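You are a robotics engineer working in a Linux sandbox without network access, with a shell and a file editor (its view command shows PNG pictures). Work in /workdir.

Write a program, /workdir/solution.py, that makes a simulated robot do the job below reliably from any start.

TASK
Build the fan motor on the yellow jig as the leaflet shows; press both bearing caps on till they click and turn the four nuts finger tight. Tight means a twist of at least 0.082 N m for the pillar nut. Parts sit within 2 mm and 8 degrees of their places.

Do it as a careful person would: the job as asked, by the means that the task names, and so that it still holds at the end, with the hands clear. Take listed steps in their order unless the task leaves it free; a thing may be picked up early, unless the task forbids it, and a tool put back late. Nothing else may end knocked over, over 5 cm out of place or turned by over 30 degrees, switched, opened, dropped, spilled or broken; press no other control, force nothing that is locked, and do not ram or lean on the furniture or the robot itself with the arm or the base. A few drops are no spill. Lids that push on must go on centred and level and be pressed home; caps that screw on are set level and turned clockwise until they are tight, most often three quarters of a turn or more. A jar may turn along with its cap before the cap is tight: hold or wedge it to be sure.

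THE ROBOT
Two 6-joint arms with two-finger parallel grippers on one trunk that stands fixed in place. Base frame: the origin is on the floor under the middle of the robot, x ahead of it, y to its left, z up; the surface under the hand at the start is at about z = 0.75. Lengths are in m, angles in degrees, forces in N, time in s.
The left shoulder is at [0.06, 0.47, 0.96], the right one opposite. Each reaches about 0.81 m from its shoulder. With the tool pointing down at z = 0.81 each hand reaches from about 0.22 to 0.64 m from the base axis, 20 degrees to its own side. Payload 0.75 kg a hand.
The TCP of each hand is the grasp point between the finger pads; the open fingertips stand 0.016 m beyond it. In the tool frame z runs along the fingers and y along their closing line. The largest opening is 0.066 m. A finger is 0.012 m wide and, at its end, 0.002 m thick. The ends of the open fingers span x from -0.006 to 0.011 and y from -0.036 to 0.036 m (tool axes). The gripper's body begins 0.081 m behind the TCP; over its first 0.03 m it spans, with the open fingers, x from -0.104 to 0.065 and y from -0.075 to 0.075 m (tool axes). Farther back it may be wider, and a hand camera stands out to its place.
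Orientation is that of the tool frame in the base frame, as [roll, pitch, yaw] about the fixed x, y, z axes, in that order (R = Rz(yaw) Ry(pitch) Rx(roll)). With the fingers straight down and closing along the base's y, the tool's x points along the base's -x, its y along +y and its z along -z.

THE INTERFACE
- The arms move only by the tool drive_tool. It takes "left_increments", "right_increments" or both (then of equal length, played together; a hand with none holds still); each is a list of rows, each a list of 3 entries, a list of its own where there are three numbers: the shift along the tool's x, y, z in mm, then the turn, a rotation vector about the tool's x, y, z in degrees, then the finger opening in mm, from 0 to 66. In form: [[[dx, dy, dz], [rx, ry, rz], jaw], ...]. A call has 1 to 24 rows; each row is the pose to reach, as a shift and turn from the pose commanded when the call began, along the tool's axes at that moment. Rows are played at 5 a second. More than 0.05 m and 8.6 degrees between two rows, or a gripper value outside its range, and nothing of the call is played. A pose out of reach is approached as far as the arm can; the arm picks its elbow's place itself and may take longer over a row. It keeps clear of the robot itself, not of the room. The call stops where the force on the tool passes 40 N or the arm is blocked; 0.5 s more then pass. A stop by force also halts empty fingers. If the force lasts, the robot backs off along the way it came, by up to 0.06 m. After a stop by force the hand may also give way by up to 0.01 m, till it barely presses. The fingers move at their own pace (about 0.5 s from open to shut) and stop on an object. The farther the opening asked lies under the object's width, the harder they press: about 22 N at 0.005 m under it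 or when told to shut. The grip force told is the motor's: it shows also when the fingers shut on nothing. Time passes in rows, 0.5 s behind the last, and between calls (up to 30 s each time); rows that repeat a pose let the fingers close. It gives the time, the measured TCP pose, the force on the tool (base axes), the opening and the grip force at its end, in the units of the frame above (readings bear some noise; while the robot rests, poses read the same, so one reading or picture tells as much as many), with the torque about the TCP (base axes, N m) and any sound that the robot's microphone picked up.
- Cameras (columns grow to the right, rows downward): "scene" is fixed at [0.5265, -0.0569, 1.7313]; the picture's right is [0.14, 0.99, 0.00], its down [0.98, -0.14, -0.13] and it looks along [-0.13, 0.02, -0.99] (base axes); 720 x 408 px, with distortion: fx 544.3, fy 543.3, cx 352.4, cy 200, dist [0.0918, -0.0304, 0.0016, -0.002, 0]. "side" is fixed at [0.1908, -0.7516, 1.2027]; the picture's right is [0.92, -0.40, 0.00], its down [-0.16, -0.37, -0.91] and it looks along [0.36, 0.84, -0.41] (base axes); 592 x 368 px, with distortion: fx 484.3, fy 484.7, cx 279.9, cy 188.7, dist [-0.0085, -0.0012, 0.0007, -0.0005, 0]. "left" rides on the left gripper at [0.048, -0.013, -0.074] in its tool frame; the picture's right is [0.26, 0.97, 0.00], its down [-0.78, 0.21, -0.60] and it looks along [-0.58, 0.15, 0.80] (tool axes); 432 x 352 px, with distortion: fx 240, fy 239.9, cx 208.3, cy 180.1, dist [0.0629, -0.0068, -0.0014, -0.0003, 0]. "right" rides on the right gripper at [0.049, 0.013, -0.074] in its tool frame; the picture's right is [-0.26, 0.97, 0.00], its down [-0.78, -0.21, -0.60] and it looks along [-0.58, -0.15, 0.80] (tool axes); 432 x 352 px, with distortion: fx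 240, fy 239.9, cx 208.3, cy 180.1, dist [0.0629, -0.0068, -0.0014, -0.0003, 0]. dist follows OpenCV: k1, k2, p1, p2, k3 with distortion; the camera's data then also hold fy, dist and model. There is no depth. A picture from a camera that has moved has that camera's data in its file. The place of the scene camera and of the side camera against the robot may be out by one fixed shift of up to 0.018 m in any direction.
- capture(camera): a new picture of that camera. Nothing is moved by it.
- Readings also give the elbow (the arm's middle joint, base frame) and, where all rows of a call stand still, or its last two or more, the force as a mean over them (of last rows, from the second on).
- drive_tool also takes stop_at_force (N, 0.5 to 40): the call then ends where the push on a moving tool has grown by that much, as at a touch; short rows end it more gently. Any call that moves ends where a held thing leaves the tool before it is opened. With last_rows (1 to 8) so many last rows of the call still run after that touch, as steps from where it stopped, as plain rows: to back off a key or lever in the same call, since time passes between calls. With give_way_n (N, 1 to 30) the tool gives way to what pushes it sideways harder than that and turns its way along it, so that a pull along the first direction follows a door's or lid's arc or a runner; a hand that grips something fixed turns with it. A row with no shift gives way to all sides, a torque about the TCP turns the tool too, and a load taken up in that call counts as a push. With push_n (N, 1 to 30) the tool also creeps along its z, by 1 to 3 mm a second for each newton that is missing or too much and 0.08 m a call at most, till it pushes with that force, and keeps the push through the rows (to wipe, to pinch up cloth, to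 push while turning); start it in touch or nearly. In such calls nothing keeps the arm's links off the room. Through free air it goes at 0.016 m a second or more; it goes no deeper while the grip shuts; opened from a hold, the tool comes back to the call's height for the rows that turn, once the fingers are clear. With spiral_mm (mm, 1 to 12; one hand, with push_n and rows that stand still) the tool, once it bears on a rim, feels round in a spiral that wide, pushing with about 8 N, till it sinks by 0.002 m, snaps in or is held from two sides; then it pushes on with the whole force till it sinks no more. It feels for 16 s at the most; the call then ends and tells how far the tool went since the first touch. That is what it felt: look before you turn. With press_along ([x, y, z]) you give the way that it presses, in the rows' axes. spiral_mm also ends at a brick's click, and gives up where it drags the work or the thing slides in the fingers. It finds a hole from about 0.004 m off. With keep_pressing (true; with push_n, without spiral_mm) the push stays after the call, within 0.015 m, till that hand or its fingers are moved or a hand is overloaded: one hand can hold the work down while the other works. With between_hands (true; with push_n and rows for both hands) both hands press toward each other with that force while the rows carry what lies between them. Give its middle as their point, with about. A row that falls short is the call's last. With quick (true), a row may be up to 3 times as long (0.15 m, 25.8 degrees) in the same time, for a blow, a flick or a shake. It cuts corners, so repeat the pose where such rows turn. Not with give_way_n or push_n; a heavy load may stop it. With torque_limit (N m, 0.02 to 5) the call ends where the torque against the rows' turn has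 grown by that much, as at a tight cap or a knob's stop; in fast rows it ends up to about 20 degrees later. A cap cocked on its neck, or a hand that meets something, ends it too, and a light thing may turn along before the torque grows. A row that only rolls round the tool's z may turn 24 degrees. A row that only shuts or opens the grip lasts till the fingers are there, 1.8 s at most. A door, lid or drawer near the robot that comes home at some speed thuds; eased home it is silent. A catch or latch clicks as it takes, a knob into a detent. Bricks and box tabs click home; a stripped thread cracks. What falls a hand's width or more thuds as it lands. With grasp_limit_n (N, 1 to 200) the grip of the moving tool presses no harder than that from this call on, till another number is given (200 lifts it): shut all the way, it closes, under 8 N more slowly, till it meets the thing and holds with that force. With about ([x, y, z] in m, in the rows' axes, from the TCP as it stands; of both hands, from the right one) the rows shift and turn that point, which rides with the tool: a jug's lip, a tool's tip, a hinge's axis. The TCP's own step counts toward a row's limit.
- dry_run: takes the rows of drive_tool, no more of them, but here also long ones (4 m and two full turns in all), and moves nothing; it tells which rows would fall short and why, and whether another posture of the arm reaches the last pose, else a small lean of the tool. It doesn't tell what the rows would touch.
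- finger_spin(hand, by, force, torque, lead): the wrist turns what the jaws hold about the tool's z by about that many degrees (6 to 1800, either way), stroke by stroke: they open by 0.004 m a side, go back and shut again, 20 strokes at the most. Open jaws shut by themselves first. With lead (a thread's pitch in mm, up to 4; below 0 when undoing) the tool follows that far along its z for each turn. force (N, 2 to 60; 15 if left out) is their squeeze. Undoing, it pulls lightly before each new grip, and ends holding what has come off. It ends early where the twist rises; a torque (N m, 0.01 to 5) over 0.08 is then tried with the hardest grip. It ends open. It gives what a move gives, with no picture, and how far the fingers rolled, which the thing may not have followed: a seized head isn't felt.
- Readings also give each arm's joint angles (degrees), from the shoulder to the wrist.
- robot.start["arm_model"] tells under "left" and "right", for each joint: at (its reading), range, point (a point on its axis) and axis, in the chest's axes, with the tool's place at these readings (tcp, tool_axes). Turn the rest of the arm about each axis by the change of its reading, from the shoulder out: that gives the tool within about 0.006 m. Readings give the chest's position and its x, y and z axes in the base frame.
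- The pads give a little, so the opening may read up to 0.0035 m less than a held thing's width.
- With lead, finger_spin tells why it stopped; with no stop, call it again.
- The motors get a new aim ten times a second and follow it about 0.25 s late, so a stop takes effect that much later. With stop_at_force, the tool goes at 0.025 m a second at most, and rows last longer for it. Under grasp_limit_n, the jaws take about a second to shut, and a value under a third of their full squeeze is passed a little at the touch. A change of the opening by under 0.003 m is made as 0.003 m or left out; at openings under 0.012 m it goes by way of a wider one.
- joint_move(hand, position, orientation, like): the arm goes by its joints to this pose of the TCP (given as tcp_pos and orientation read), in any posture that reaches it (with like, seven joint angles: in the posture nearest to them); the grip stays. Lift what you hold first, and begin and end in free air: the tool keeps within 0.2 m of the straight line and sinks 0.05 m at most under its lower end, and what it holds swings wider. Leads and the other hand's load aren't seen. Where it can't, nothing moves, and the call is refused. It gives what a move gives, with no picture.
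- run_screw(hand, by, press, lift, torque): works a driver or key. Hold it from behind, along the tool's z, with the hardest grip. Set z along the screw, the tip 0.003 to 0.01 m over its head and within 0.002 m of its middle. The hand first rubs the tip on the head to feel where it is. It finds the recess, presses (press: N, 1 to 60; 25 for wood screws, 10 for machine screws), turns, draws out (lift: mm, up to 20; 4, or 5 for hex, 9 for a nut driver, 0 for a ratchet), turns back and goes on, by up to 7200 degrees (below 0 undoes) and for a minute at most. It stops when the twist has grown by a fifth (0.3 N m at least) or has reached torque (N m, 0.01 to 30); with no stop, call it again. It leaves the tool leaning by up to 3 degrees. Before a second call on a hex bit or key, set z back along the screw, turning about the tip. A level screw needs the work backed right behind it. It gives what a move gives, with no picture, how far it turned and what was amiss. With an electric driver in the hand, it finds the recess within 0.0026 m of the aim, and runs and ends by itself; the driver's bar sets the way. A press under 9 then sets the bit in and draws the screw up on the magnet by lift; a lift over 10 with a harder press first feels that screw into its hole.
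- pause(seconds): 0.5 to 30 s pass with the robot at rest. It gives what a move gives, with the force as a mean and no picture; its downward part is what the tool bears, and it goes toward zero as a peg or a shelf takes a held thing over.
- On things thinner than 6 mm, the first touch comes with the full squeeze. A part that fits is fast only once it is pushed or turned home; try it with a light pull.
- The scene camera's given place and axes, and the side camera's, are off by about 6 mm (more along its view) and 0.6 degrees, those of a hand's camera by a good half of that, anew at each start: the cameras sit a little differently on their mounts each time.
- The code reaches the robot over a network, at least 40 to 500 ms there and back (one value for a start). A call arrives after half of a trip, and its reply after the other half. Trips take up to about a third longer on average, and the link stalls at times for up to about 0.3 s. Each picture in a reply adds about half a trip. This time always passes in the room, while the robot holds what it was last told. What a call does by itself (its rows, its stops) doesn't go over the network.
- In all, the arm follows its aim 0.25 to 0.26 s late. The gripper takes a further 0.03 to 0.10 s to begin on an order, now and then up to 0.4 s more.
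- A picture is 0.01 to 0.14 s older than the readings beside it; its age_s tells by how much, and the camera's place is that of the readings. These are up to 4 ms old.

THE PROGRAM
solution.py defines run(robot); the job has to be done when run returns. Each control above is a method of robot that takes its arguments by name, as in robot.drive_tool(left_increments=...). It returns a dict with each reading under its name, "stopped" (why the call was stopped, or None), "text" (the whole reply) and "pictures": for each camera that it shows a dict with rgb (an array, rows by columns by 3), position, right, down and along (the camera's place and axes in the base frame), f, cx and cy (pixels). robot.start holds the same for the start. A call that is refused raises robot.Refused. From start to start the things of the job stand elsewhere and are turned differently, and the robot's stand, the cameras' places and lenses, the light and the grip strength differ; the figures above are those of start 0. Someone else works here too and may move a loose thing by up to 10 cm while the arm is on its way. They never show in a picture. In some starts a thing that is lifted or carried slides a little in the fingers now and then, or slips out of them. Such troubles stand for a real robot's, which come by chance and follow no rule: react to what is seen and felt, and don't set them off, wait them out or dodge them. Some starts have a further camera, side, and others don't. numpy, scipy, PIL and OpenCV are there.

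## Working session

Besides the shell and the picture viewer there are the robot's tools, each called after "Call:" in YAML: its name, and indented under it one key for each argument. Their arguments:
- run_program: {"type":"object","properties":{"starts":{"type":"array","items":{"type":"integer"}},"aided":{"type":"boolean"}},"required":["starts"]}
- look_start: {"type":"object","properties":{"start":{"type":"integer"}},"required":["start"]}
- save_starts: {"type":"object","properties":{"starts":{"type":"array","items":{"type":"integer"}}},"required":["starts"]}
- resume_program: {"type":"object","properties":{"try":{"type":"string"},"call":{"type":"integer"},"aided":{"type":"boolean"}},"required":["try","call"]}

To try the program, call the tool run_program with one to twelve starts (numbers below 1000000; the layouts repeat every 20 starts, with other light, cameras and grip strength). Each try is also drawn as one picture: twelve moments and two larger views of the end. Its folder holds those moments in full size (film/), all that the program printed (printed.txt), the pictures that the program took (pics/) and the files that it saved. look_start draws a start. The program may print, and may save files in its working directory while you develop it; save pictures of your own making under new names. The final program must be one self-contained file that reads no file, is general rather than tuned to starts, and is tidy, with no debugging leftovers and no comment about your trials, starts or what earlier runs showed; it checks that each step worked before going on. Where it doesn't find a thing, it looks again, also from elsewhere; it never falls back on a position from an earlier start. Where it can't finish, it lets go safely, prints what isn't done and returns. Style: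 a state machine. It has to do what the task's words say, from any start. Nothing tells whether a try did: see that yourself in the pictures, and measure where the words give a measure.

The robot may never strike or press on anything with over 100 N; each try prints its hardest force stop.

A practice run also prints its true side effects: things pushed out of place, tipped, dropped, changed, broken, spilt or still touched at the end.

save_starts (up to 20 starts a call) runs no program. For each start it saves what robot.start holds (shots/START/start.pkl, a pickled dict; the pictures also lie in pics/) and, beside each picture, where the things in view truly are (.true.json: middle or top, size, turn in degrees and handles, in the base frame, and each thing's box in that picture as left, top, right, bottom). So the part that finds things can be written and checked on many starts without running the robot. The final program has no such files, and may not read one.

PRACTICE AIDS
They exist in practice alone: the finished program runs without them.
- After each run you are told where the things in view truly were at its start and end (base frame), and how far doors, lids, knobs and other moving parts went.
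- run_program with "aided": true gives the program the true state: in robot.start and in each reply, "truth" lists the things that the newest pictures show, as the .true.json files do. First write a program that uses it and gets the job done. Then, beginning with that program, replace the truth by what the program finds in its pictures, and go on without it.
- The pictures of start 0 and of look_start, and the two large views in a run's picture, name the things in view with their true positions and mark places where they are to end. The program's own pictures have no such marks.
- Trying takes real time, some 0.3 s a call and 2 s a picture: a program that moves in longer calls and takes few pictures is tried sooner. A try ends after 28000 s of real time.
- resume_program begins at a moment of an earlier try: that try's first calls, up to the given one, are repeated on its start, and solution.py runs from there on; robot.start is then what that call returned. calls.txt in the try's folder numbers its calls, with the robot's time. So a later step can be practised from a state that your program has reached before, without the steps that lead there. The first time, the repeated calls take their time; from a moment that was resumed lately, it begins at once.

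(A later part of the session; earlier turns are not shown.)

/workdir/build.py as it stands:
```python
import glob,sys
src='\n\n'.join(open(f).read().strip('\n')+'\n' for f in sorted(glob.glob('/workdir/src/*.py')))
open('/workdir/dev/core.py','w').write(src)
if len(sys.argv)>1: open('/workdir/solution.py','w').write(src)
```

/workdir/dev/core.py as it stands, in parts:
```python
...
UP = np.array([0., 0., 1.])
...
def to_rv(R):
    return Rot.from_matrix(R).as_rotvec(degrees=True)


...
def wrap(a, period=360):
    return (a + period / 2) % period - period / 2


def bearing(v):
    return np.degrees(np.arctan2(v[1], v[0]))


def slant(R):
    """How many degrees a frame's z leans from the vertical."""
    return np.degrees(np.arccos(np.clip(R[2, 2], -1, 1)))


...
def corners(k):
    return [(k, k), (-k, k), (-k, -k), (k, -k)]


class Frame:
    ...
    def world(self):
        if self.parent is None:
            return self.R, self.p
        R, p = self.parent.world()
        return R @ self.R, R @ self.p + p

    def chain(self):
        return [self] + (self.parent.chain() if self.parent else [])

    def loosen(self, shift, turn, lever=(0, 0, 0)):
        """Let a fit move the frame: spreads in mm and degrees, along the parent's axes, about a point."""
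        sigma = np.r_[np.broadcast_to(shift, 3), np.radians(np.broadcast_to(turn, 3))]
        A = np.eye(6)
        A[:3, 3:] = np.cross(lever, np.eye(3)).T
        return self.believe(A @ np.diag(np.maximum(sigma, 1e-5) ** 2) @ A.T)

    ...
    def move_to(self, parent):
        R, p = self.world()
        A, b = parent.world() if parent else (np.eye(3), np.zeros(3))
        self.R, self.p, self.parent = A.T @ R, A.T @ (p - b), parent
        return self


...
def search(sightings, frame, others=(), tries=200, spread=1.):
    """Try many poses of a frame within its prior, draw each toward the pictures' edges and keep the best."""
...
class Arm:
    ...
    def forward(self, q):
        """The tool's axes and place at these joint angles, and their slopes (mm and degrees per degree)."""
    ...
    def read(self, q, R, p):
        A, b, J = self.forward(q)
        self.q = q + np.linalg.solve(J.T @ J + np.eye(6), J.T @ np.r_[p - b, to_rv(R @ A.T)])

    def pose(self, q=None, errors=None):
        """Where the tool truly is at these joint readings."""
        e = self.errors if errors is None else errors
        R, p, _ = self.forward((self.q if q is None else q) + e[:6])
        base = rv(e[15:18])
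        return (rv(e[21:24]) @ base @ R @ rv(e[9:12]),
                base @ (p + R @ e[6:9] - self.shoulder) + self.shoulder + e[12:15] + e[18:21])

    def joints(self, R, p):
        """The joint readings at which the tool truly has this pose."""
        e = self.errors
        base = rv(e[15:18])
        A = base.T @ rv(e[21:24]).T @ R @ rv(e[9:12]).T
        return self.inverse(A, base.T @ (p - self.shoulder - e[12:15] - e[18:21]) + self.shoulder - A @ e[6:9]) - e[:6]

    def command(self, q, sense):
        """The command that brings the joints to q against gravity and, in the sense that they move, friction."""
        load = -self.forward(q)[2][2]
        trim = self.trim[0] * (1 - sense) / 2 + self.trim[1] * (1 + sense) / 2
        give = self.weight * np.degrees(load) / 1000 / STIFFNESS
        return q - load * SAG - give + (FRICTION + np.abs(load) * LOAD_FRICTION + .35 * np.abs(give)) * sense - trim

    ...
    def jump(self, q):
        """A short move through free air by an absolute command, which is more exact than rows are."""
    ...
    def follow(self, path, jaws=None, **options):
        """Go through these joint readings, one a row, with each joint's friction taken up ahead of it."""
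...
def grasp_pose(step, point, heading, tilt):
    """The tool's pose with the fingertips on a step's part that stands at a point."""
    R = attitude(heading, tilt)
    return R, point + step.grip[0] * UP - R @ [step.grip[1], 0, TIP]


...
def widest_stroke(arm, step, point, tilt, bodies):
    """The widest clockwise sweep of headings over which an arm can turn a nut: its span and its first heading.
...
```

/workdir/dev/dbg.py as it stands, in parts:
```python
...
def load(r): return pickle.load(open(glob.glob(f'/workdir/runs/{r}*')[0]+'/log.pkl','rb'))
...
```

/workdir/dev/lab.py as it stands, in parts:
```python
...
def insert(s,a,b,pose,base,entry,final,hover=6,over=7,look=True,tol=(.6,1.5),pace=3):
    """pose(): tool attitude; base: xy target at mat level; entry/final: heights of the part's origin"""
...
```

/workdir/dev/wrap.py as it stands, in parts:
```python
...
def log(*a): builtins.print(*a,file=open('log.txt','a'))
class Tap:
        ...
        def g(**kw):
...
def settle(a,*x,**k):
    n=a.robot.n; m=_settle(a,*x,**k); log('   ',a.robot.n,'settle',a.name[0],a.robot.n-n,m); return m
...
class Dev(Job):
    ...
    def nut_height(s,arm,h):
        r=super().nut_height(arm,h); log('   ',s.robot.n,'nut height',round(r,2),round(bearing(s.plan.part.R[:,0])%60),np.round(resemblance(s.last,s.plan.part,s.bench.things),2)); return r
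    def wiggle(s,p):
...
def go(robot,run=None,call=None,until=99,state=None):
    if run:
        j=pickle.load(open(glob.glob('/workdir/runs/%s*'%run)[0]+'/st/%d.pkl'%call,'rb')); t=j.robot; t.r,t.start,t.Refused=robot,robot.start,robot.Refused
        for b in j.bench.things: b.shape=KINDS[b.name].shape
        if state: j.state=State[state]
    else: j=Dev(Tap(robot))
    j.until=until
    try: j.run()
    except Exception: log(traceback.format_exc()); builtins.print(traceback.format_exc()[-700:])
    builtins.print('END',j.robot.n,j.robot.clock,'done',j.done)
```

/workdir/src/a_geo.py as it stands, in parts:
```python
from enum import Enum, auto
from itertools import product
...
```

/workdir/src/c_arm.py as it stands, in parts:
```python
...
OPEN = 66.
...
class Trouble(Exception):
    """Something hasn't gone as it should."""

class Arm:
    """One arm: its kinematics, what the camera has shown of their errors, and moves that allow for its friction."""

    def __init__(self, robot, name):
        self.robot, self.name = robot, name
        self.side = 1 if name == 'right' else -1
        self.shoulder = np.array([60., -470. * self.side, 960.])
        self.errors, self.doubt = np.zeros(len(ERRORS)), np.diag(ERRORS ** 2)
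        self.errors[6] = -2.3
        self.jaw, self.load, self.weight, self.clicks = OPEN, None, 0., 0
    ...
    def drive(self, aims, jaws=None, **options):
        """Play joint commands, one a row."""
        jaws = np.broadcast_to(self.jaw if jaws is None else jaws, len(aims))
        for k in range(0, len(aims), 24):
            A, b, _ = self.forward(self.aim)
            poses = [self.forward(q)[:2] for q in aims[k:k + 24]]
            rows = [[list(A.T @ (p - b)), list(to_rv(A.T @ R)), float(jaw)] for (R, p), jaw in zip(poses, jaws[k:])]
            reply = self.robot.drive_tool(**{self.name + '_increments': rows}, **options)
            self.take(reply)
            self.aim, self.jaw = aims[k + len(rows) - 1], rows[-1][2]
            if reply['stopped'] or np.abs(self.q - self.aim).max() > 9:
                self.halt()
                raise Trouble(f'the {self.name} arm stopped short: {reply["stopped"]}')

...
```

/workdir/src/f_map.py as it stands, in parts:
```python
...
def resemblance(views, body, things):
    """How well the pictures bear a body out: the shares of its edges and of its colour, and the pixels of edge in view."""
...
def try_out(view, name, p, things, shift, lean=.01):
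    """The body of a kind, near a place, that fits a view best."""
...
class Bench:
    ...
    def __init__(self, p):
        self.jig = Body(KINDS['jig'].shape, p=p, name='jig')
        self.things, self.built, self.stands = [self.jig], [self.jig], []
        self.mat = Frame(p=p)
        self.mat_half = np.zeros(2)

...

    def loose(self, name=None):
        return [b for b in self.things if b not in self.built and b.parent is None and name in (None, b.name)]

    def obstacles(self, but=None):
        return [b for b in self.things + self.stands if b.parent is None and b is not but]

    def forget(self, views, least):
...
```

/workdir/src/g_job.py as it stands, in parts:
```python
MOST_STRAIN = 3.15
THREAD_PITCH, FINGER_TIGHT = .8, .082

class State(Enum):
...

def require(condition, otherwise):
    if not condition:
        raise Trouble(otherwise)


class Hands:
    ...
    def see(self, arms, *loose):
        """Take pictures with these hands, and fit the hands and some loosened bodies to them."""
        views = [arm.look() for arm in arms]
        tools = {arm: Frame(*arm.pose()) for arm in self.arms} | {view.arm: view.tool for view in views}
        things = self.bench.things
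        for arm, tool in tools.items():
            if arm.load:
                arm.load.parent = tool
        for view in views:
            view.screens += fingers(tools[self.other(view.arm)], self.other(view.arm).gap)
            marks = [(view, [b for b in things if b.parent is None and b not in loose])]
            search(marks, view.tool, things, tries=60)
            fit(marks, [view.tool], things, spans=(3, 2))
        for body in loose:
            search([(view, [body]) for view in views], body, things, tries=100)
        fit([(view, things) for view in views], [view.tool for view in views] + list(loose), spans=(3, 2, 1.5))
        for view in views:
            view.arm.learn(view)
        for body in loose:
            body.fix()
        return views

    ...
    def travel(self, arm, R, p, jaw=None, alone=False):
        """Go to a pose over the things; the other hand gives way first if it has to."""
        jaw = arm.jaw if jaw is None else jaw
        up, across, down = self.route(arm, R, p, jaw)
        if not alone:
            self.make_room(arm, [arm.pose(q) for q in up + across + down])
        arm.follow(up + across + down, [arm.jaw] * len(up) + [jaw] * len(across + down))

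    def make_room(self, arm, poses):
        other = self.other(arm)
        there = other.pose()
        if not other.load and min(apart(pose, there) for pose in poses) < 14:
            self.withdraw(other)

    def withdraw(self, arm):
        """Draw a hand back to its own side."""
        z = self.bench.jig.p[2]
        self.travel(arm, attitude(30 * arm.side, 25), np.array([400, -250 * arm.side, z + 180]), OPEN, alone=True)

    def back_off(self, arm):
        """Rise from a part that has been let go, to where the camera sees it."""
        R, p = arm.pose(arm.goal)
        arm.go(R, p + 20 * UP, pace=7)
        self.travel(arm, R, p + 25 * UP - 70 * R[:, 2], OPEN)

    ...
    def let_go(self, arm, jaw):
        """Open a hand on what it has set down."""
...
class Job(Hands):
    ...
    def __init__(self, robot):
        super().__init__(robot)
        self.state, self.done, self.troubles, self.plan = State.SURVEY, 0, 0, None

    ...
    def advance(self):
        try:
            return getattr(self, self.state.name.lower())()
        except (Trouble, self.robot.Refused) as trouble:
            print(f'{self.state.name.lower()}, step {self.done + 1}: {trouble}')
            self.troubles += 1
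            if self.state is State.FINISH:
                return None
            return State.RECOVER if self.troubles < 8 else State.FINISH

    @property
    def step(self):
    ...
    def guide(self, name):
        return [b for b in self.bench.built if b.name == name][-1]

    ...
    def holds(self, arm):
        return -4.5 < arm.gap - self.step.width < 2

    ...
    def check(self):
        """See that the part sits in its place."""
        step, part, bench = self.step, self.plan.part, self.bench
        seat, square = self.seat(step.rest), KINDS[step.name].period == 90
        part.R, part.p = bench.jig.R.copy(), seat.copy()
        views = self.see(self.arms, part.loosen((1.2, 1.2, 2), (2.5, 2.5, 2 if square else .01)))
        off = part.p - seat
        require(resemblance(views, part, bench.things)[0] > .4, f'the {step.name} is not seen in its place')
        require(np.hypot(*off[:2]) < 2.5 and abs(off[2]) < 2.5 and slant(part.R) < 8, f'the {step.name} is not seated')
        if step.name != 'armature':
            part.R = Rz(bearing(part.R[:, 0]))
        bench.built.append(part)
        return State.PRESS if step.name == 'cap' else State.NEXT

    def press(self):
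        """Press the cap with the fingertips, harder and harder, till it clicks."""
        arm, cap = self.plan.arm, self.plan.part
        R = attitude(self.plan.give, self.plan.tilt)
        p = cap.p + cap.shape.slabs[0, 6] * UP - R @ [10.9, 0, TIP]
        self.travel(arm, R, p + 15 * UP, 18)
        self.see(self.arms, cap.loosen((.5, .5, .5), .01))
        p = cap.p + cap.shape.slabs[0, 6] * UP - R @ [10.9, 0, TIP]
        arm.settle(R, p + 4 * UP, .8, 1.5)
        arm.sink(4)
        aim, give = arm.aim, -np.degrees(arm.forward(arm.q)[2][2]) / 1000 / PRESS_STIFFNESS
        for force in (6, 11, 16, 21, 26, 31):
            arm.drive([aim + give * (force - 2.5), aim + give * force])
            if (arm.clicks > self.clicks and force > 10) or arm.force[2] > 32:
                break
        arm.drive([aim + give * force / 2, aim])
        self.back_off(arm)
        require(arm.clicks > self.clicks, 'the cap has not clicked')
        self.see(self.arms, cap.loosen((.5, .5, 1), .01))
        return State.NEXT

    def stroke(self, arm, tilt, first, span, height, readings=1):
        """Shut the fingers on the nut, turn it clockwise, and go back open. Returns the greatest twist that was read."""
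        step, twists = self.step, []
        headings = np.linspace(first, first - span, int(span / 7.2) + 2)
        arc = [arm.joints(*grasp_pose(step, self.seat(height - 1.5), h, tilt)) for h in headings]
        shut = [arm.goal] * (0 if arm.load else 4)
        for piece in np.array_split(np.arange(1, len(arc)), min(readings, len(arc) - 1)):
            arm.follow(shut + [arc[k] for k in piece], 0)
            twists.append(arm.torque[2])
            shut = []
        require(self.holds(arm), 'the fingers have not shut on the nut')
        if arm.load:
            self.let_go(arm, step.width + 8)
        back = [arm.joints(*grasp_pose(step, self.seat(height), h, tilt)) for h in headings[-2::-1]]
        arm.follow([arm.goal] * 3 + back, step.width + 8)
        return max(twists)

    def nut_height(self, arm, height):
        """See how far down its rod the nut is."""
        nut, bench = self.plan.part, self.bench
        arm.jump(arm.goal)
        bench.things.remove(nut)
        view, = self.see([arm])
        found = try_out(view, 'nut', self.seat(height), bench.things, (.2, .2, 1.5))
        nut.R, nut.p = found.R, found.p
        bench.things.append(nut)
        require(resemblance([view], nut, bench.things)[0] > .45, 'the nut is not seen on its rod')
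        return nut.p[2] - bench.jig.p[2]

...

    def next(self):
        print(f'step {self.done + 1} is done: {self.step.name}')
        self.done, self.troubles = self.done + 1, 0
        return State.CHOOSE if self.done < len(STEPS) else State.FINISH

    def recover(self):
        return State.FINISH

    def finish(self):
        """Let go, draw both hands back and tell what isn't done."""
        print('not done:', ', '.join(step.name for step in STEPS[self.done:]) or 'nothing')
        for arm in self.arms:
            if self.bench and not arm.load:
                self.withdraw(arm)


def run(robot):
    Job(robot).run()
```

View /workdir/v/a.png

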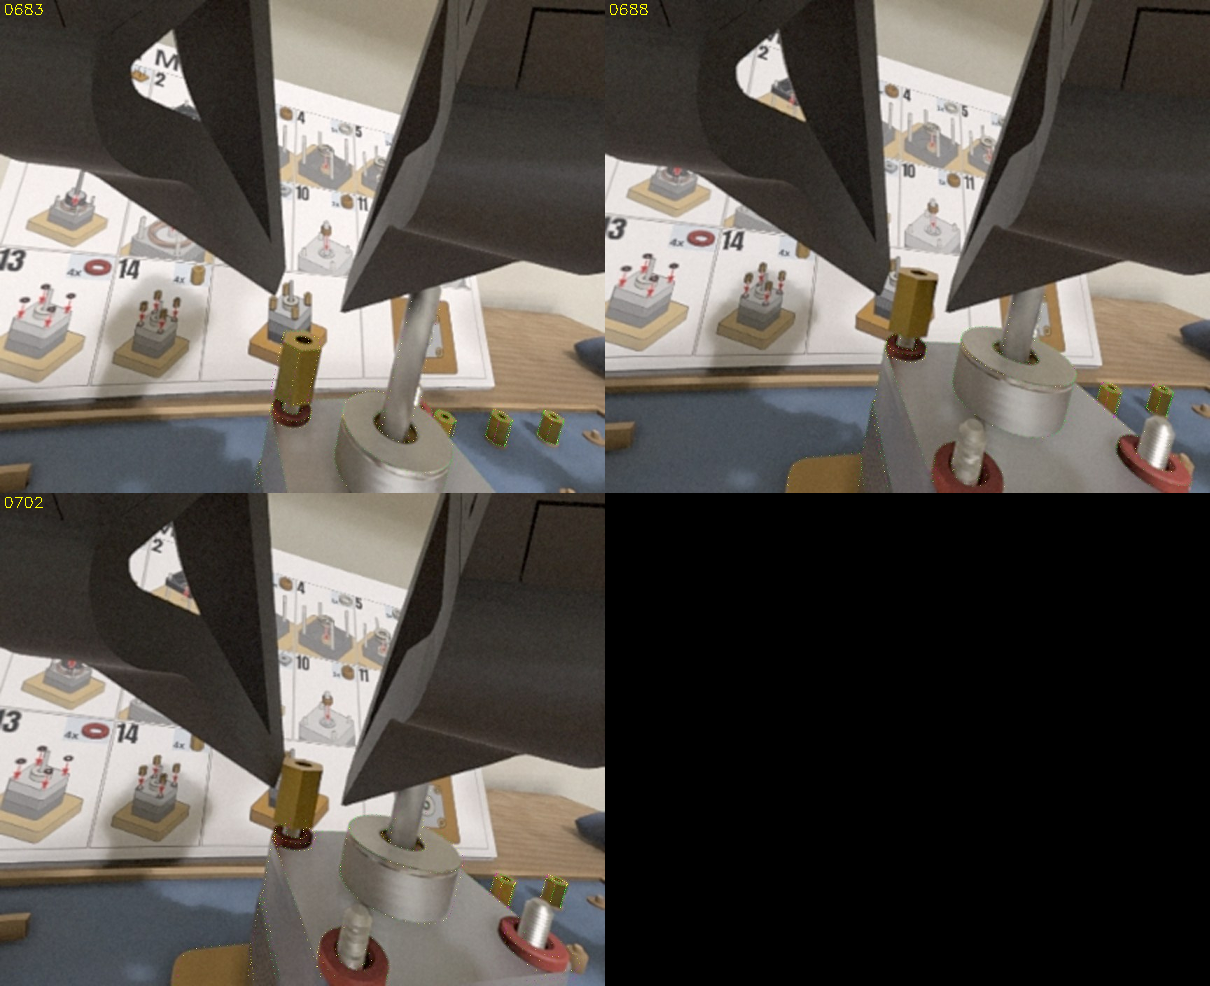

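```bash
cd /workdir; cat > dev/p3.py <<'EOF'
import sys,pickle,re; sys.path.insert(0,'/workdir/dev')
from wrap import *
j=pickle.load(open('/workdir/runs/042_start9/st/702.pkl','rb')); a=j.arms[0]; st=j.step
print(a.errors.round(2)); print(np.sqrt(np.diag(a.doubt)).round(2)); print(a.trim); print(j.arms[1].errors.round(2))
seat=j.seat(91)
for l in open('/workdir/runs/042_start9/trace.txt'):
    if ' l ' in l and int(l.split()[0])>685:
        q=np.delete(eval(re.findall(r'\[[^\]]*\]',l)[1]),2); R,p=a.pose(q)
        print(l.split()[0],p+R@[5.9,0,16.1]-seat-13*UP,round(bearing(R[:,2]),1),round(180-slant(R),1))
for h in np.linspace(-26.4,-76.4,7):
    q=a.joints(*grasp_pose(st,seat,h,45)); print(round(h),q,a.forward(q)[1],a.command(q,np.zeros(6))-q)
EOF
cd dev; python3 p3.py
```

```text
[-0.7  -0.23 -0.69  3.94 -0.59  2.11 -1.46 -0.4   2.01 -0.06 -0.26 -0.13 -4.68 -4.56  1.61 -0.3   0.64  1.06 -0.42 -0.09 -0.02 -0.07  0.05  0.02]
[0.62 0.18 0.08 0.04 0.05 0.67 0.41 0.2  0.46 0.06 0.06 0.66 0.56 0.49 0.81 0.11 0.12 0.62 0.2  0.19 0.18 0.07 0.08 0.07]
[[-0.07  0.    0.04  0.09 -0.03  0.15]
 [-0.01  0.04 -0.14 -0.07 -0.08 -0.16]]
[ 0.58  0.12 -0.28 -3.14 -3.    4.03 -1.68  0.34  0.99 -0.14 -0.24  0.34 -0.9  -8.45  0.71 -0.11  0.2   1.04  0.5   0.47 -0.25  0.36  0.26  0.22]
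686 [-0.32 -0.82  1.24] -26.7 45.2
687 [-0.14 -0.71  1.35] -26.6 45.2
689 [-1.42  0.86 -4.28] -76.6 44.2
690 [ 0.18 -0.88  0.84] -26.5 45.0
691 [-0.81 -1.2   0.9 ] -76.3 44.9
692 [ 0.11 -1.43  0.35] -26.3 45.2
693 [-0.44 -1.01  0.83] -75.8 45.3
694 [-0.63 -1.15 -0.13] -26.4 45.0
695 [-0.57 -1.13 -0.45] -76.6 44.9
696 [ 0.39 -1.34 -1.61] -26.5 45.0
697 [-0.46  0.3  -1.07] -76.5 44.9
698 [-0.86 -1.9  -0.39] -26.7 45.1
699 [ 0.46 -0.13 -0.68] -76.1 44.6
700 [-0.88 -0.83 -0.3 ] -26.4 45.1
701 [-0.37 -0.89 -0.12] -26.3 45.2
703 [-145.93  290.7    59.9 ] -30.2 25.3
-26 [ 52.67  53.64  51.3  -33.57  38.01  39.46] [534.07 -39.56 872.71] [ 0.04 -1.59 -0.46 -0.1  -0.11  0.  ]
-35 [ 50.58  51.66  55.1  -23.97  32.19  24.57] [533.85 -38.34 870.77] [ 0.04 -1.59 -0.46 -0.07 -0.15  0.  ]
-43 [ 48.36  50.79  56.72 -10.11  29.22   5.16] [533.75 -37.17 868.89] [ 0.04 -1.6  -0.47 -0.03 -0.18  0.  ]
-51 [ 46.12  50.97  56.33   5.28  29.83 -15.85] [533.93 -36.06 867.2 ] [ 0.04 -1.59 -0.46  0.   -0.18  0.  ]
-60 [ 43.94  52.2   53.88  17.93  33.85 -33.98] [534.57 -34.96 865.76] [ 0.04 -1.59 -0.46  0.04 -0.16  0.  ]
-68 [ 41.91  54.61  49.12  26.15  40.49 -47.35] [535.76 -33.89 864.5 ] [ 0.04 -1.59 -0.45  0.07 -0.12  0.  ]
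-76 [ 40.1   58.61  41.21  30.65  49.22 -56.34] [537.57 -32.95 863.37] [ 0.04 -1.59 -0.44  0.1  -0.09  0.  ]
```

View /workdir/runs/042_start9/film.png

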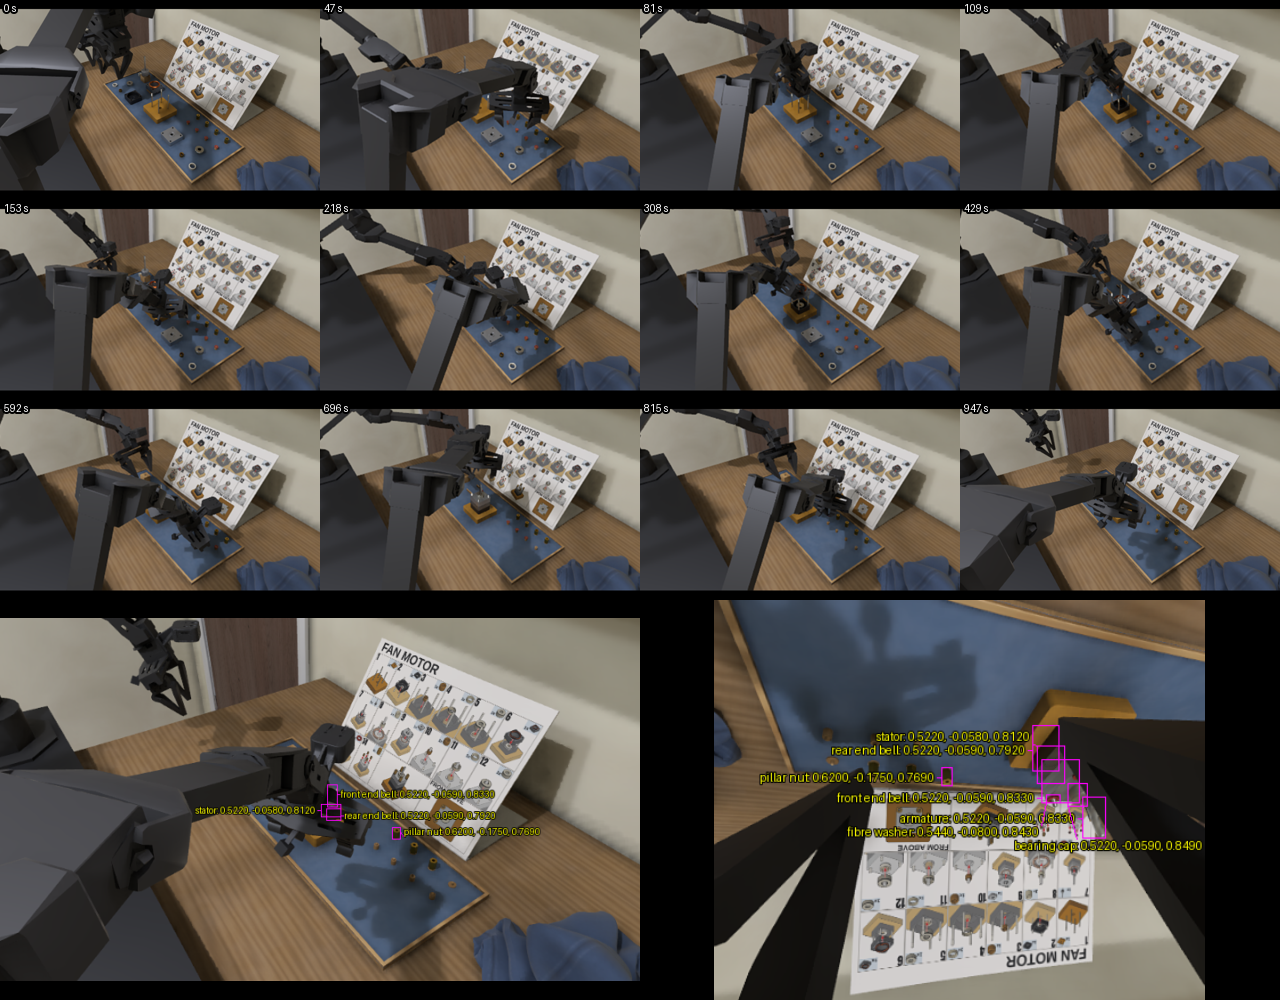

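```bash
cd /workdir; python3 - <<'EOF'
s=open('src/f_map.py').read()
s=s.replace('''    def loose(self, name=None):
        return [b for b in self.things if b not in self.built and b.parent is None and name in (None, b.name)]

    def obstacles(self, but=None):
        return [b for b in self.things + self.stands if b.parent is None and b is not but]
''','''    def built(self):
        return [b for b in self.things if self.jig in b.chain()]

    def loose(self, name=None):
        return [b for b in self.things if b.parent is None and b is not self.jig and name in (None, b.name)]

    def obstacles(self, but=None):
        return [b for b in self.built() + self.loose() + self.stands if b is not but]

    def shaken(self):
        """The jig, freed for a fit as far as work on it may have moved it."""
        return self.jig.loosen((1.2, 1.2, .01), (.01, .01, 1.5))
''')
s=s.replace("self.things, self.built, self.stands = [self.jig], [self.jig], []","self.things, self.stands = [self.jig], []")
open('src/f_map.py','w').write(s)
s=open('src/g_job.py').read()
s=s.replace("marks = [(view, [b for b in things if b.parent is None and b not in loose])]","marks = [(view, [b for b in things if b in self.bench.obstacles() and (b not in loose or b is self.bench.jig)])]")
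s=s.replace("search([(view, [body]) for view in views], body, things, tries=100)","search([(view, [b for b in things if body in b.chain()]) for view in views], body, things, tries=100)")
s=s.replace("return [b for b in self.bench.built if b.name == name][-1]","return max((b for b in self.bench.built() if b.name == name), key=lambda b: b.world()[1][2])")
s=s.replace("        bench.built.append(part)\n","        part.move_to(bench.jig)\n")
s=s.replace("p = cap.p + cap.shape.slabs[0, 6] * UP","p = cap.world()[1] + cap.shape.slabs[0, 6] * UP")
old=s[s.index("    def stroke("):s.index("    def next(")]
new='''    def arc(self, grip, height):
        """Joint readings along a clockwise stroke round the nut."""
        headings = np.linspace(grip.first, grip.first - grip.span, int(grip.span / 7) + 2)
        return [grip.arm.joints(*grasp_pose(self.step, self.seat(height), h, grip.tilt)) for h in headings]

    def spin(self, grip, height):
        """One stroke with the fingers barely shut, like a spanner's, so that they don't drag the jig about."""
        arc, arm = self.arc(grip, height), grip.arm
        turn, back = [arm.goal] * 2 + arc[1:], [arc[-1]] * 2 + arc[-2::-1]
        arm.follow(turn + back, [SPANNER] * len(turn) + [self.step.width + 8] * len(back))

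    def wrench(self, grip, height):
        """One slow stroke with the hardest squeeze. Returns the twists and the openings that were read."""
        arc, arm, readings = self.arc(grip, height), grip.arm, []
        arm.grip(0)
        for q0, q1 in zip(arc, arc[1:]):
            arm.follow([(q0 + q1) / 2, q1])
            readings.append((arm.torque[2], arm.gap))
        arm.follow([arc[-1]] * 2 + arc[-2::-1], self.step.width + 8)
        return np.array(readings).T

    def nut_height(self, arm, height):
        """See how far down its rod the nut is."""
        nut, bench = self.plan.part, self.bench
        arm.jump(arm.goal)
        bench.things.remove(nut)
        view, = self.see([arm], bench.shaken())
        found = try_out(view, 'nut', self.seat(height), bench.things, (.3, .3, 1.5))
        nut.R, nut.p, nut.parent = found.R, found.p, None
        bench.things.append(nut.move_to(bench.jig))
        require(resemblance([view], nut, bench.things)[0] > .45, 'the nut is not seen on its rod')
        return nut.p[2]

    def tighten(self):
        """Run the nut down by strokes about its rod, till it stands still and the fingers slip over its corners."""
        step, plan, bench = self.step, self.plan, self.bench
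        seat, bodies = self.seat(step.rest), bench.obstacles(plan.part)
        if plan.arm.load:
            self.let_go(plan.arm, step.width + 8)
            plan.part.move_to(bench.jig)
        height = plan.part.p[2]
        grip = max((Stroke(arm, tilt, *widest_stroke(arm, step, seat, tilt, bodies)) for arm in self.arms for tilt in step.tilts),
                   key=lambda g: g.span + 12 * (g.arm is plan.arm) + 6 * (g.tilt == plan.tilt))
        arm = grip.arm
        self.make_room(arm, [arm.pose(q) for q in self.arc(grip, height)])
        R, p = grasp_pose(step, self.seat(height), grip.first, grip.tilt)
        if np.linalg.norm(to_rv(R @ arm.pose()[0].T)) > 4 or np.linalg.norm(p - arm.pose()[1]) > 8:
            if arm is not plan.arm:
                self.withdraw(plan.arm)
            self.travel(arm, R, p + 22 * UP, step.width + 8)
            self.see([arm])
            arm.settle(*grasp_pose(step, self.seat(height), grip.first, grip.tilt), 1, 1.5)
        height = self.nut_height(arm, height)
        strokes = 3 if grip.span > 60 else 6
        for _ in range(16):
            for k in range(strokes):
                self.spin(grip, max(height - k / strokes * THREAD_PITCH, step.rest))
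            before, height = height, self.nut_height(arm, max(height - THREAD_PITCH, step.rest))
            if height < step.rest + 1 and before - height < .3:
                break
        require(height < step.rest + 1, 'the nut does not run down')
        for k in range(4):
            twists, gaps = self.wrench(grip._replace(span=min(grip.span, 60)), height)
            self.nut_height(arm, height)
        self.back_off(arm)
        return State.NEXT

'''
s=s.replace(old,new)
s=s.replace("THREAD_PITCH, FINGER_TIGHT = .8, .082","THREAD_PITCH, FINGER_TIGHT, SPANNER = .8, .082, 11.2")
s=s.replace('''def require(''','''class Stroke(NamedTuple):
    arm: Arm
    tilt: float
    span: float
    first: float


def require(''')
open('src/g_job.py','w').write(s)
s=open('dev/wrap.py').read()
old=s[s.index("    def stroke("):s.index("    def nut_height(")]
s=s.replace(old,'''    def wrench(s,g,h):
        r=super().wrench(g,h); log('   ',s.robot.n,'wrench',g.arm.name[0],g[1:],r[0],r[1].round(1)); return r
''')
s=s.replace("        if state: j.state","""        if 'built' in j.bench.__dict__:
            for b in j.bench.__dict__.pop('built')[1:]: b.move_to(j.bench.jig)
        if state: j.state""")
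s=s.replace("np.round(resemblance(s.last,s.plan.part,s.bench.things),2)); return r","np.round(resemblance(s.last,s.plan.part,s.bench.things),2),'jig',s.bench.jig.p[:2],round(bearing(s.bench.jig.R[:,0]),1)); return r")
open('dev/wrap.py','w').write(s)
EOF
grep -n "built" src/*.py; python3 build.py; cat > solution.py <<'EOF'
import sys; sys.path.insert(0,'/workdir/dev')
from wrap import go
def run(robot): go(robot,'041',675,until=16)
EOF
```

```text
src/f_map.py:142:    def built(self):
src/f_map.py:149:        return [b for b in self.built() + self.loose() + self.stands if b is not but]
src/g_job.py:193:        return max((b for b in self.bench.built() if b.name == name), key=lambda b: b.world()[1][2])
```

Call:
resume_program:
  try: "041_start9"
  call: 675

```text
start 9: the program ran to its end; ended at 1112 s after 68 calls; force stops 0; side effects: none; picture: runs/043_start9/film.png
truly, at the start (base frame, m): rear end bell middle [0.475, 0.075, 0.768], turned -90.0 degrees; front end bell middle [0.475, -0.195, 0.769], turned -90.0 degrees; stator middle [0.585, 0.075, 0.778], turned -90.0 degrees; armature middle [0.595, 0.165, 0.825], turned -90.0 degrees; nylon spacer middle [0.595, 0.215, 0.764], turned -90.0 degrees; shaft bush middle [0.455, 0.155, 0.763], turned -90.0 degrees; felt ring middle [0.455, 0.208, 0.762], turned -90.0 degrees; shaft bush middle [0.455, -0.275, 0.763], turned -90.0 degrees; felt ring middle [0.455, -0.328, 0.762], turned -90.0 degrees; fibre washer middle [0.57, -0.175, 0.769], turned -90.0 degrees; fibre washer middle [0.57, -0.223, 0.769], turned -90.0 degrees; fibre washer middle [0.57, -0.271, 0.769], turned -90.0 degrees; fibre washer middle [0.57, -0.319, 0.769], turned -90.0 degrees; bearing cap middle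 [0.515, 0.175, 0.764], turned -90.0 degrees; bearing cap middle [0.515, -0.295, 0.764], turned -90.0 degrees; pillar nut middle [0.62, -0.175, 0.769], turned -90.0 degrees
truly, at the end (base frame, m): rear end bell middle [0.521, -0.06, 0.792], turned -89.0 degrees; front end bell middle [0.521, -0.06, 0.833], turned -89.0 degrees; stator middle [0.521, -0.059, 0.812], turned -89.0 degrees; armature middle [0.522, -0.06, 0.833], turned -118.0 degrees; shaft bush middle [0.522, -0.06, 0.847], turned -34.0 degrees; fibre washer middle [0.498, -0.081, 0.843], turned -72.0 degrees; fibre washer middle [0.497, -0.038, 0.843], turned -98.0 degrees; fibre washer middle [0.543, -0.082, 0.843], turned -14.0 degrees; fibre washer middle [0.543, -0.037, 0.843], turned -39.0 degrees; bearing cap middle [0.521, -0.06, 0.849], turned -36.0 degrees; pillar nut middle [0.62, -0.175, 0.769], turned -90.0 degrees; pillar nut middle [0.62, -0.223, 0.769], turned -90.0 degrees; pillar nut middle [0.62, -0.271, 0.769], turned -90.0 degrees; pillar nut middle [0.543, -0.037, 0.854], turned -3.0 degrees; motor jig middle [0.521, -0.059, 0.805], turned -89.0 degrees; motor tray middle [0.535, -0.06, 0.769], turned -90.0 degrees
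tighten, step 16: the left arm stopped short: stopped in row 4 (left hand): the held thing left the tool; the commanded pose is now the measured one
not done: nut, nut, nut, nut
END 743 1111.6 done 15
```

```bash
cd /workdir/runs/043_start9; cut -c1-230 log.txt; cut -c1-170 trace.txt | sed -n '8,18p;50,70p'
```

```text
675 t=869 TIGHTEN 15 nut
    681 see l 0.61/1546 sur [-0.6  0.6  0.2] 0.2
    684 settle l 3 [-0.18 -0.89 -0.16]
    686 see l 0.67/1688 sur [-0.   0.  -0.1] 0.1 | jig 0.57 0.00 136 moved [ 0.3 -0.   0. ] [ 0. -0. -0.] at [0. 0. 0.] [ 0. -0.  0.]
    686 nut height 91.66 56 [  0.81   0.07 288.42] jig [525.8  -64.98] 0.5
    694 see l 0.64/1684 sur [ 0.   0.1 -0. ] 0.1 | jig 0.55 0.00 132 moved [ 0.  -0.2 -0. ] [ 0. -0.  0.] at [0. 0. 0.] [ 0. -0.  1.]
    694 nut height 90.88 45 [  0.81   0.2  287.73] jig [525.83 -65.17] 0.6
    702 see l 0.64/1678 sur [-0.   0.   0.1] 0.0 | jig 0.64 0.00 124 moved [ 0.1  0.1 -0. ] [ 0. -0.  0.] at [0. 0. 0.] [ 0. -0.  1.]
    702 nut height 90.15 45 [  0.81   0.25 288.19] jig [525.98 -65.1 ] 0.7
    710 see l 0.64/1691 sur [0.1 0.1 0.3] 0.1 | jig 0.65 0.00 124 moved [-0.1  0.  -0. ] [ 0. -0.  0.] at [0. 0. 0.] [ 0. -0.  1.]
    710 nut height 89.3 45 [  0.86   0.23 290.65] jig [525.87 -65.07] 0.7
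    718 see l 0.62/1757 sur [0.  0.  0.3] 0.0 | jig 0.69 0.27 132 moved [ 0.1  0.  -0. ] [ 0. -0.  0.] at [0. 0. 0.] [ 0. -0.  1.]
    718 nut height 88.47 45 [  0.84   0.22 286.49] jig [525.96 -65.04] 0.8
    726 see l 0.59/1750 sur [-0.  0.  0.] 0.0 | jig 0.63 0.35 132 moved [ 0.3  0.  -0. ] [0. 0. 0.] at [0. 0. 0.] [ 0. -0.  1.]
    726 nut height 87.69 45 [  0.81   0.25 285.66] jig [526.28 -65.04] 0.8
    734 see l 0.60/1733 sur [ 0. -0.  0.] 0.0 | jig 0.75 0.30 124 moved [-0.2  0.3 -0. ] [-0.  0.  0.] at [0. 0. 0.] [ 0. -0.  1.]
    734 nut height 87.06 37 [  0.8    0.18 290.71] jig [526.1  -64.74] 0.9
   !! 740 drive_tool stopped in row 4 (left hand): the held thing left the tool; the commanded pose is now the measured one []
>>> tighten, step 16: the left arm stopped short: stopped in row 4 (left hand): the held thing left the tool; the commanded pose is now the measured one
741 t=1104 RECOVER 15 nut
741 t=1104 FINISH 15 nut
>>> not done: nut, nut, nut, nut
684 joint l 0 888.1 [533.9 -41.  873.1] [52.8, 54.0, 0.0, 50.5, -33.2, 38.4, 39.1] [-0.6, 1.2, 1.5] -0.05 0.0197
685 joint l 0 888.9 [533.7 -41.2 872.8] [52.8, 54.0, 0.0, 50.5, -33.2, 38.5, 39.1] [-0.6, 0.7, 1.5] -0.02 0.0197
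687 drive l 20 894.6 [531.9 -40.8 874.5] [52.9, 53.5, 0.0, 51.2, -33.3, 38.3, 39.3] [-5.2, 6.5, 1.3] -0.01 0.0199
688 drive l 20 899.7 [533.3 -41.7 873.1] [52.8, 54.0, 0.0, 50.7, -33.3, 38.1, 39.3] [-4.6, 7.3, 0.7] -0.04 0.0199
689 drive l 20 904.3 [533.  -41.1 875. ] [52.9, 53.7, 0.0, 50.9, -33.6, 38.3, 39.7] [-4.2, 5.8, 1.1] -0.03 0.0202
690 drive l 20 909.4 [532.2 -41.1 872.5] [52.8, 53.5, 0.0, 51.7, -33.6, 37.5, 39.8] [-4.4, 5.5, 1.5] -0.04 0.0202
691 drive l 20 914.2 [534.1 -41.9 872. ] [52.9, 54.1, 0.0, 50.7, -34.0, 38.0, 39.8] [-4.3, 5.7, 1.0] -0.05 0.0202
692 drive l 20 919.2 [531.8 -41.2 872.5] [52.9, 53.7, 0.0, 51.2, -33.3, 38.1, 39.4] [-4.8, 6.3, 1.5] -0.04 0.0202
693 joint l 0 920.1 [533.1 -41.2 872.9] [52.9, 54.0, 0.0, 50.7, -33.6, 38.4, 39.4] [-4.5, 6.3, 0.0] -0.06 0.0202
695 drive l 20 925.6 [531.6 -41.9 873. ] [52.9, 53.7, 0.0, 51.2, -33.2, 38.0, 39.1] [-3.7, 6.6, 0.4] -0.05 0.0202
696 drive l 20 930.6 [533.  -41.7 872.2] [52.8, 53.8, 0.0, 51.2, -33.9, 37.7, 39.8] [-5.3, 6.5, 0.2] -0.04 0.0202
732 drive l 20 1075.7 [533.8 -41.4 869. ] [52.8, 54.2, 0.0, 51.2, -34.2, 37.4, 40.0] [-4.1, 6.0, 0.1] -0.09 0.0202
733 joint l 0 1076.6 [534.6 -40.6 869.2] [52.8, 54.2, 0.0, 51.2, -34.7, 37.5, 40.6] [-1.3, 2.3, 0.6] 0.03 0.0202
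735 drive l 20 1082.1 [532.  -40.9 869.6] [52.9, 53.6, 0.0, 52.1, -34.1, 37.1, 40.3] [-4.4, 6.6, 0.3] -0.01 0.0204
736 drive l 20 1087.5 [533.8 -40.6 868.6] [52.8, 54.1, 0.0, 51.3, -34.2, 37.5, 40.2] [-2.9, 5.2, 1.4] -0.06 0.0202
737 drive l 20 1092.2 [534.  -40.1 868.5] [52.7, 54.1, 0.0, 51.4, -34.2, 37.5, 40.1] [-4.2, 6.7, 0.9] -0.07 0.0202
738 drive l 20 1097.2 [531.9 -40.8 868.4] [52.8, 53.9, 0.0, 51.7, -33.7, 37.4, 39.8] [-4.8, 5.2, 1.7] -0.02 0.0204
739 drive l 20 1102.3 [533.4 -40.6 868.2] [52.8, 54.1, 0.0, 51.5, -34.2, 37.5, 40.1] [-2.6, 6.3, 1.2] -0.06 0.0204
740 drive l 20 1104.1 [533.1 -38.1 867. ] [51.3, 52.3, 0.0, 54.9, -28.1, 32.9, 30.2] [0.3, 1.7, -3.2] -0.07 0.0113
741 joint l 0 1104.9 [532.9 -38.1 867. ] [51.3, 52.3, 0.0, 54.8, -28.3, 33.1, 30.4] [5.6, -5.4, -3.6] 0.01 0.0113
742 drive l 23 1110.2 [396.9 254.6 933.6] [34.8, -0.8, 0.0, 119.9, -7.3, 36.8, 2.5] [3.0, -2.8, -0.4] 0.02 0.066
743 drive r 4 1111.6 [ 393.2 -257.1  938.3] [33.0, -1.3, 0.0, 118.7, -1.2, 40.1, 3.3] [0.3, 0.0, 0.8] 0.01 0.0655
```

```bash
cd /workdir; python3 - <<'EOF'
s=open('src/c_arm.py').read()
s=s.replace('''class Arm:
''','''class Slip(Trouble):
    """What the fingers held has left them."""


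class Arm:
''')
s=s.replace('''                raise Trouble(f'the {self.name} arm stopped short: {reply["stopped"]}')''','''                why = str(reply['stopped'])
                raise (Slip if 'left the tool' in why else Trouble)(f'the {self.name} arm stopped short: {why}')''')
open('src/c_arm.py','w').write(s)
s=open('src/a_geo.py').read()
s=s.replace("from enum import","from contextlib import suppress\nfrom enum import")
open('src/a_geo.py','w').write(s)
s=open('src/g_job.py').read()
old=s[s.index("    def spin("):s.index("    def nut_height(")]
new='''    def unwind(self, arm, arc):
        """Open the fingers and go back to the start of a stroke."""
        reached = np.linalg.norm(arc - arm.goal, axis=1).argmin()
        arm.follow([arm.goal] * 2 + arc[reached::-1], self.step.width + 8)

    def spin(self, grip, height):
        """One stroke with the fingers barely shut, like a spanner's, so that they don't drag the jig about."""
        arc, arm = self.arc(grip, height), grip.arm
        turn, back = [arm.goal] * 2 + arc[1:], [arc[-1]] * 2 + arc[-2::-1]
        try:
            arm.follow(turn + back, [SPANNER] * len(turn) + [self.step.width + 8] * len(back))
        except Slip:
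            self.unwind(arm, arc)

    def wrench(self, grip, height):
        """One slow stroke with the hardest squeeze. Returns the twists and the openings that were read."""
        arc, arm, readings = self.arc(grip, height), grip.arm, []
        with suppress(Slip):
            arm.grip(0)
            for q in arc[1:]:
                arm.follow([q])
                readings.append((arm.torque[2], arm.gap))
        self.unwind(arm, arc)
        return np.reshape(readings, (-1, 2)).T

'''
s=s.replace(old,new)
old=s[s.index("    def recover("):s.index("    def finish(")]
new='''    def recover(self):
        """Get clear of the things and take the step up again from where it stands."""
        if self.failed is State.SURVEY:
            return State.SURVEY
        if self.failed in (State.CHOOSE, State.FIND):
            return State.FIND
        arm, part, bench = self.plan.arm, self.plan.part, self.bench
        if arm.load and self.holds(arm):
            return State.FIT if self.plan.spot is None else State.HAND_OVER
        if arm.load:
            self.let_go(arm, self.step.width + 5)
        else:
            arm.grip(min(max(arm.gap, self.step.width + 5), OPEN), grasp_limit_n=200)
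        self.back_off(arm)
        if self.failed in (State.PRESS, State.TIGHTEN):
            return self.failed
        if part in bench.things:
            bench.things.remove(part)
        return State.FIND

'''
s=s.replace(old,new)
s=s.replace('''            if self.state is State.FINISH:
                return None
''','''            if self.state is State.FINISH:
                return None
            if self.state is not State.RECOVER:
                self.failed = self.state
''')
s=s.replace("self.state, self.done, self.troubles, self.plan = State.SURVEY, 0, 0, None","self.state, self.failed, self.plan = State.SURVEY, None, None\n        self.done = self.troubles = self.clicks = 0")
s=s.replace("self.troubles < 8","self.troubles < 3")
open('src/g_job.py','w').write(s)
EOF
python3 build.py; cat > solution.py <<'EOF'
import sys; sys.path.insert(0,'/workdir/dev')
from wrap import go
def run(robot): go(robot,until=2)
EOF
(for i in $(seq 60); do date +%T; ps -eo pcpu,rss,args --sort=-pcpu | head -8 | cut -c1-100; free -m | sed -n 2p; sleep 20; done > /tmp/top.log 2>&1 &)
```

```text
(no output)
```

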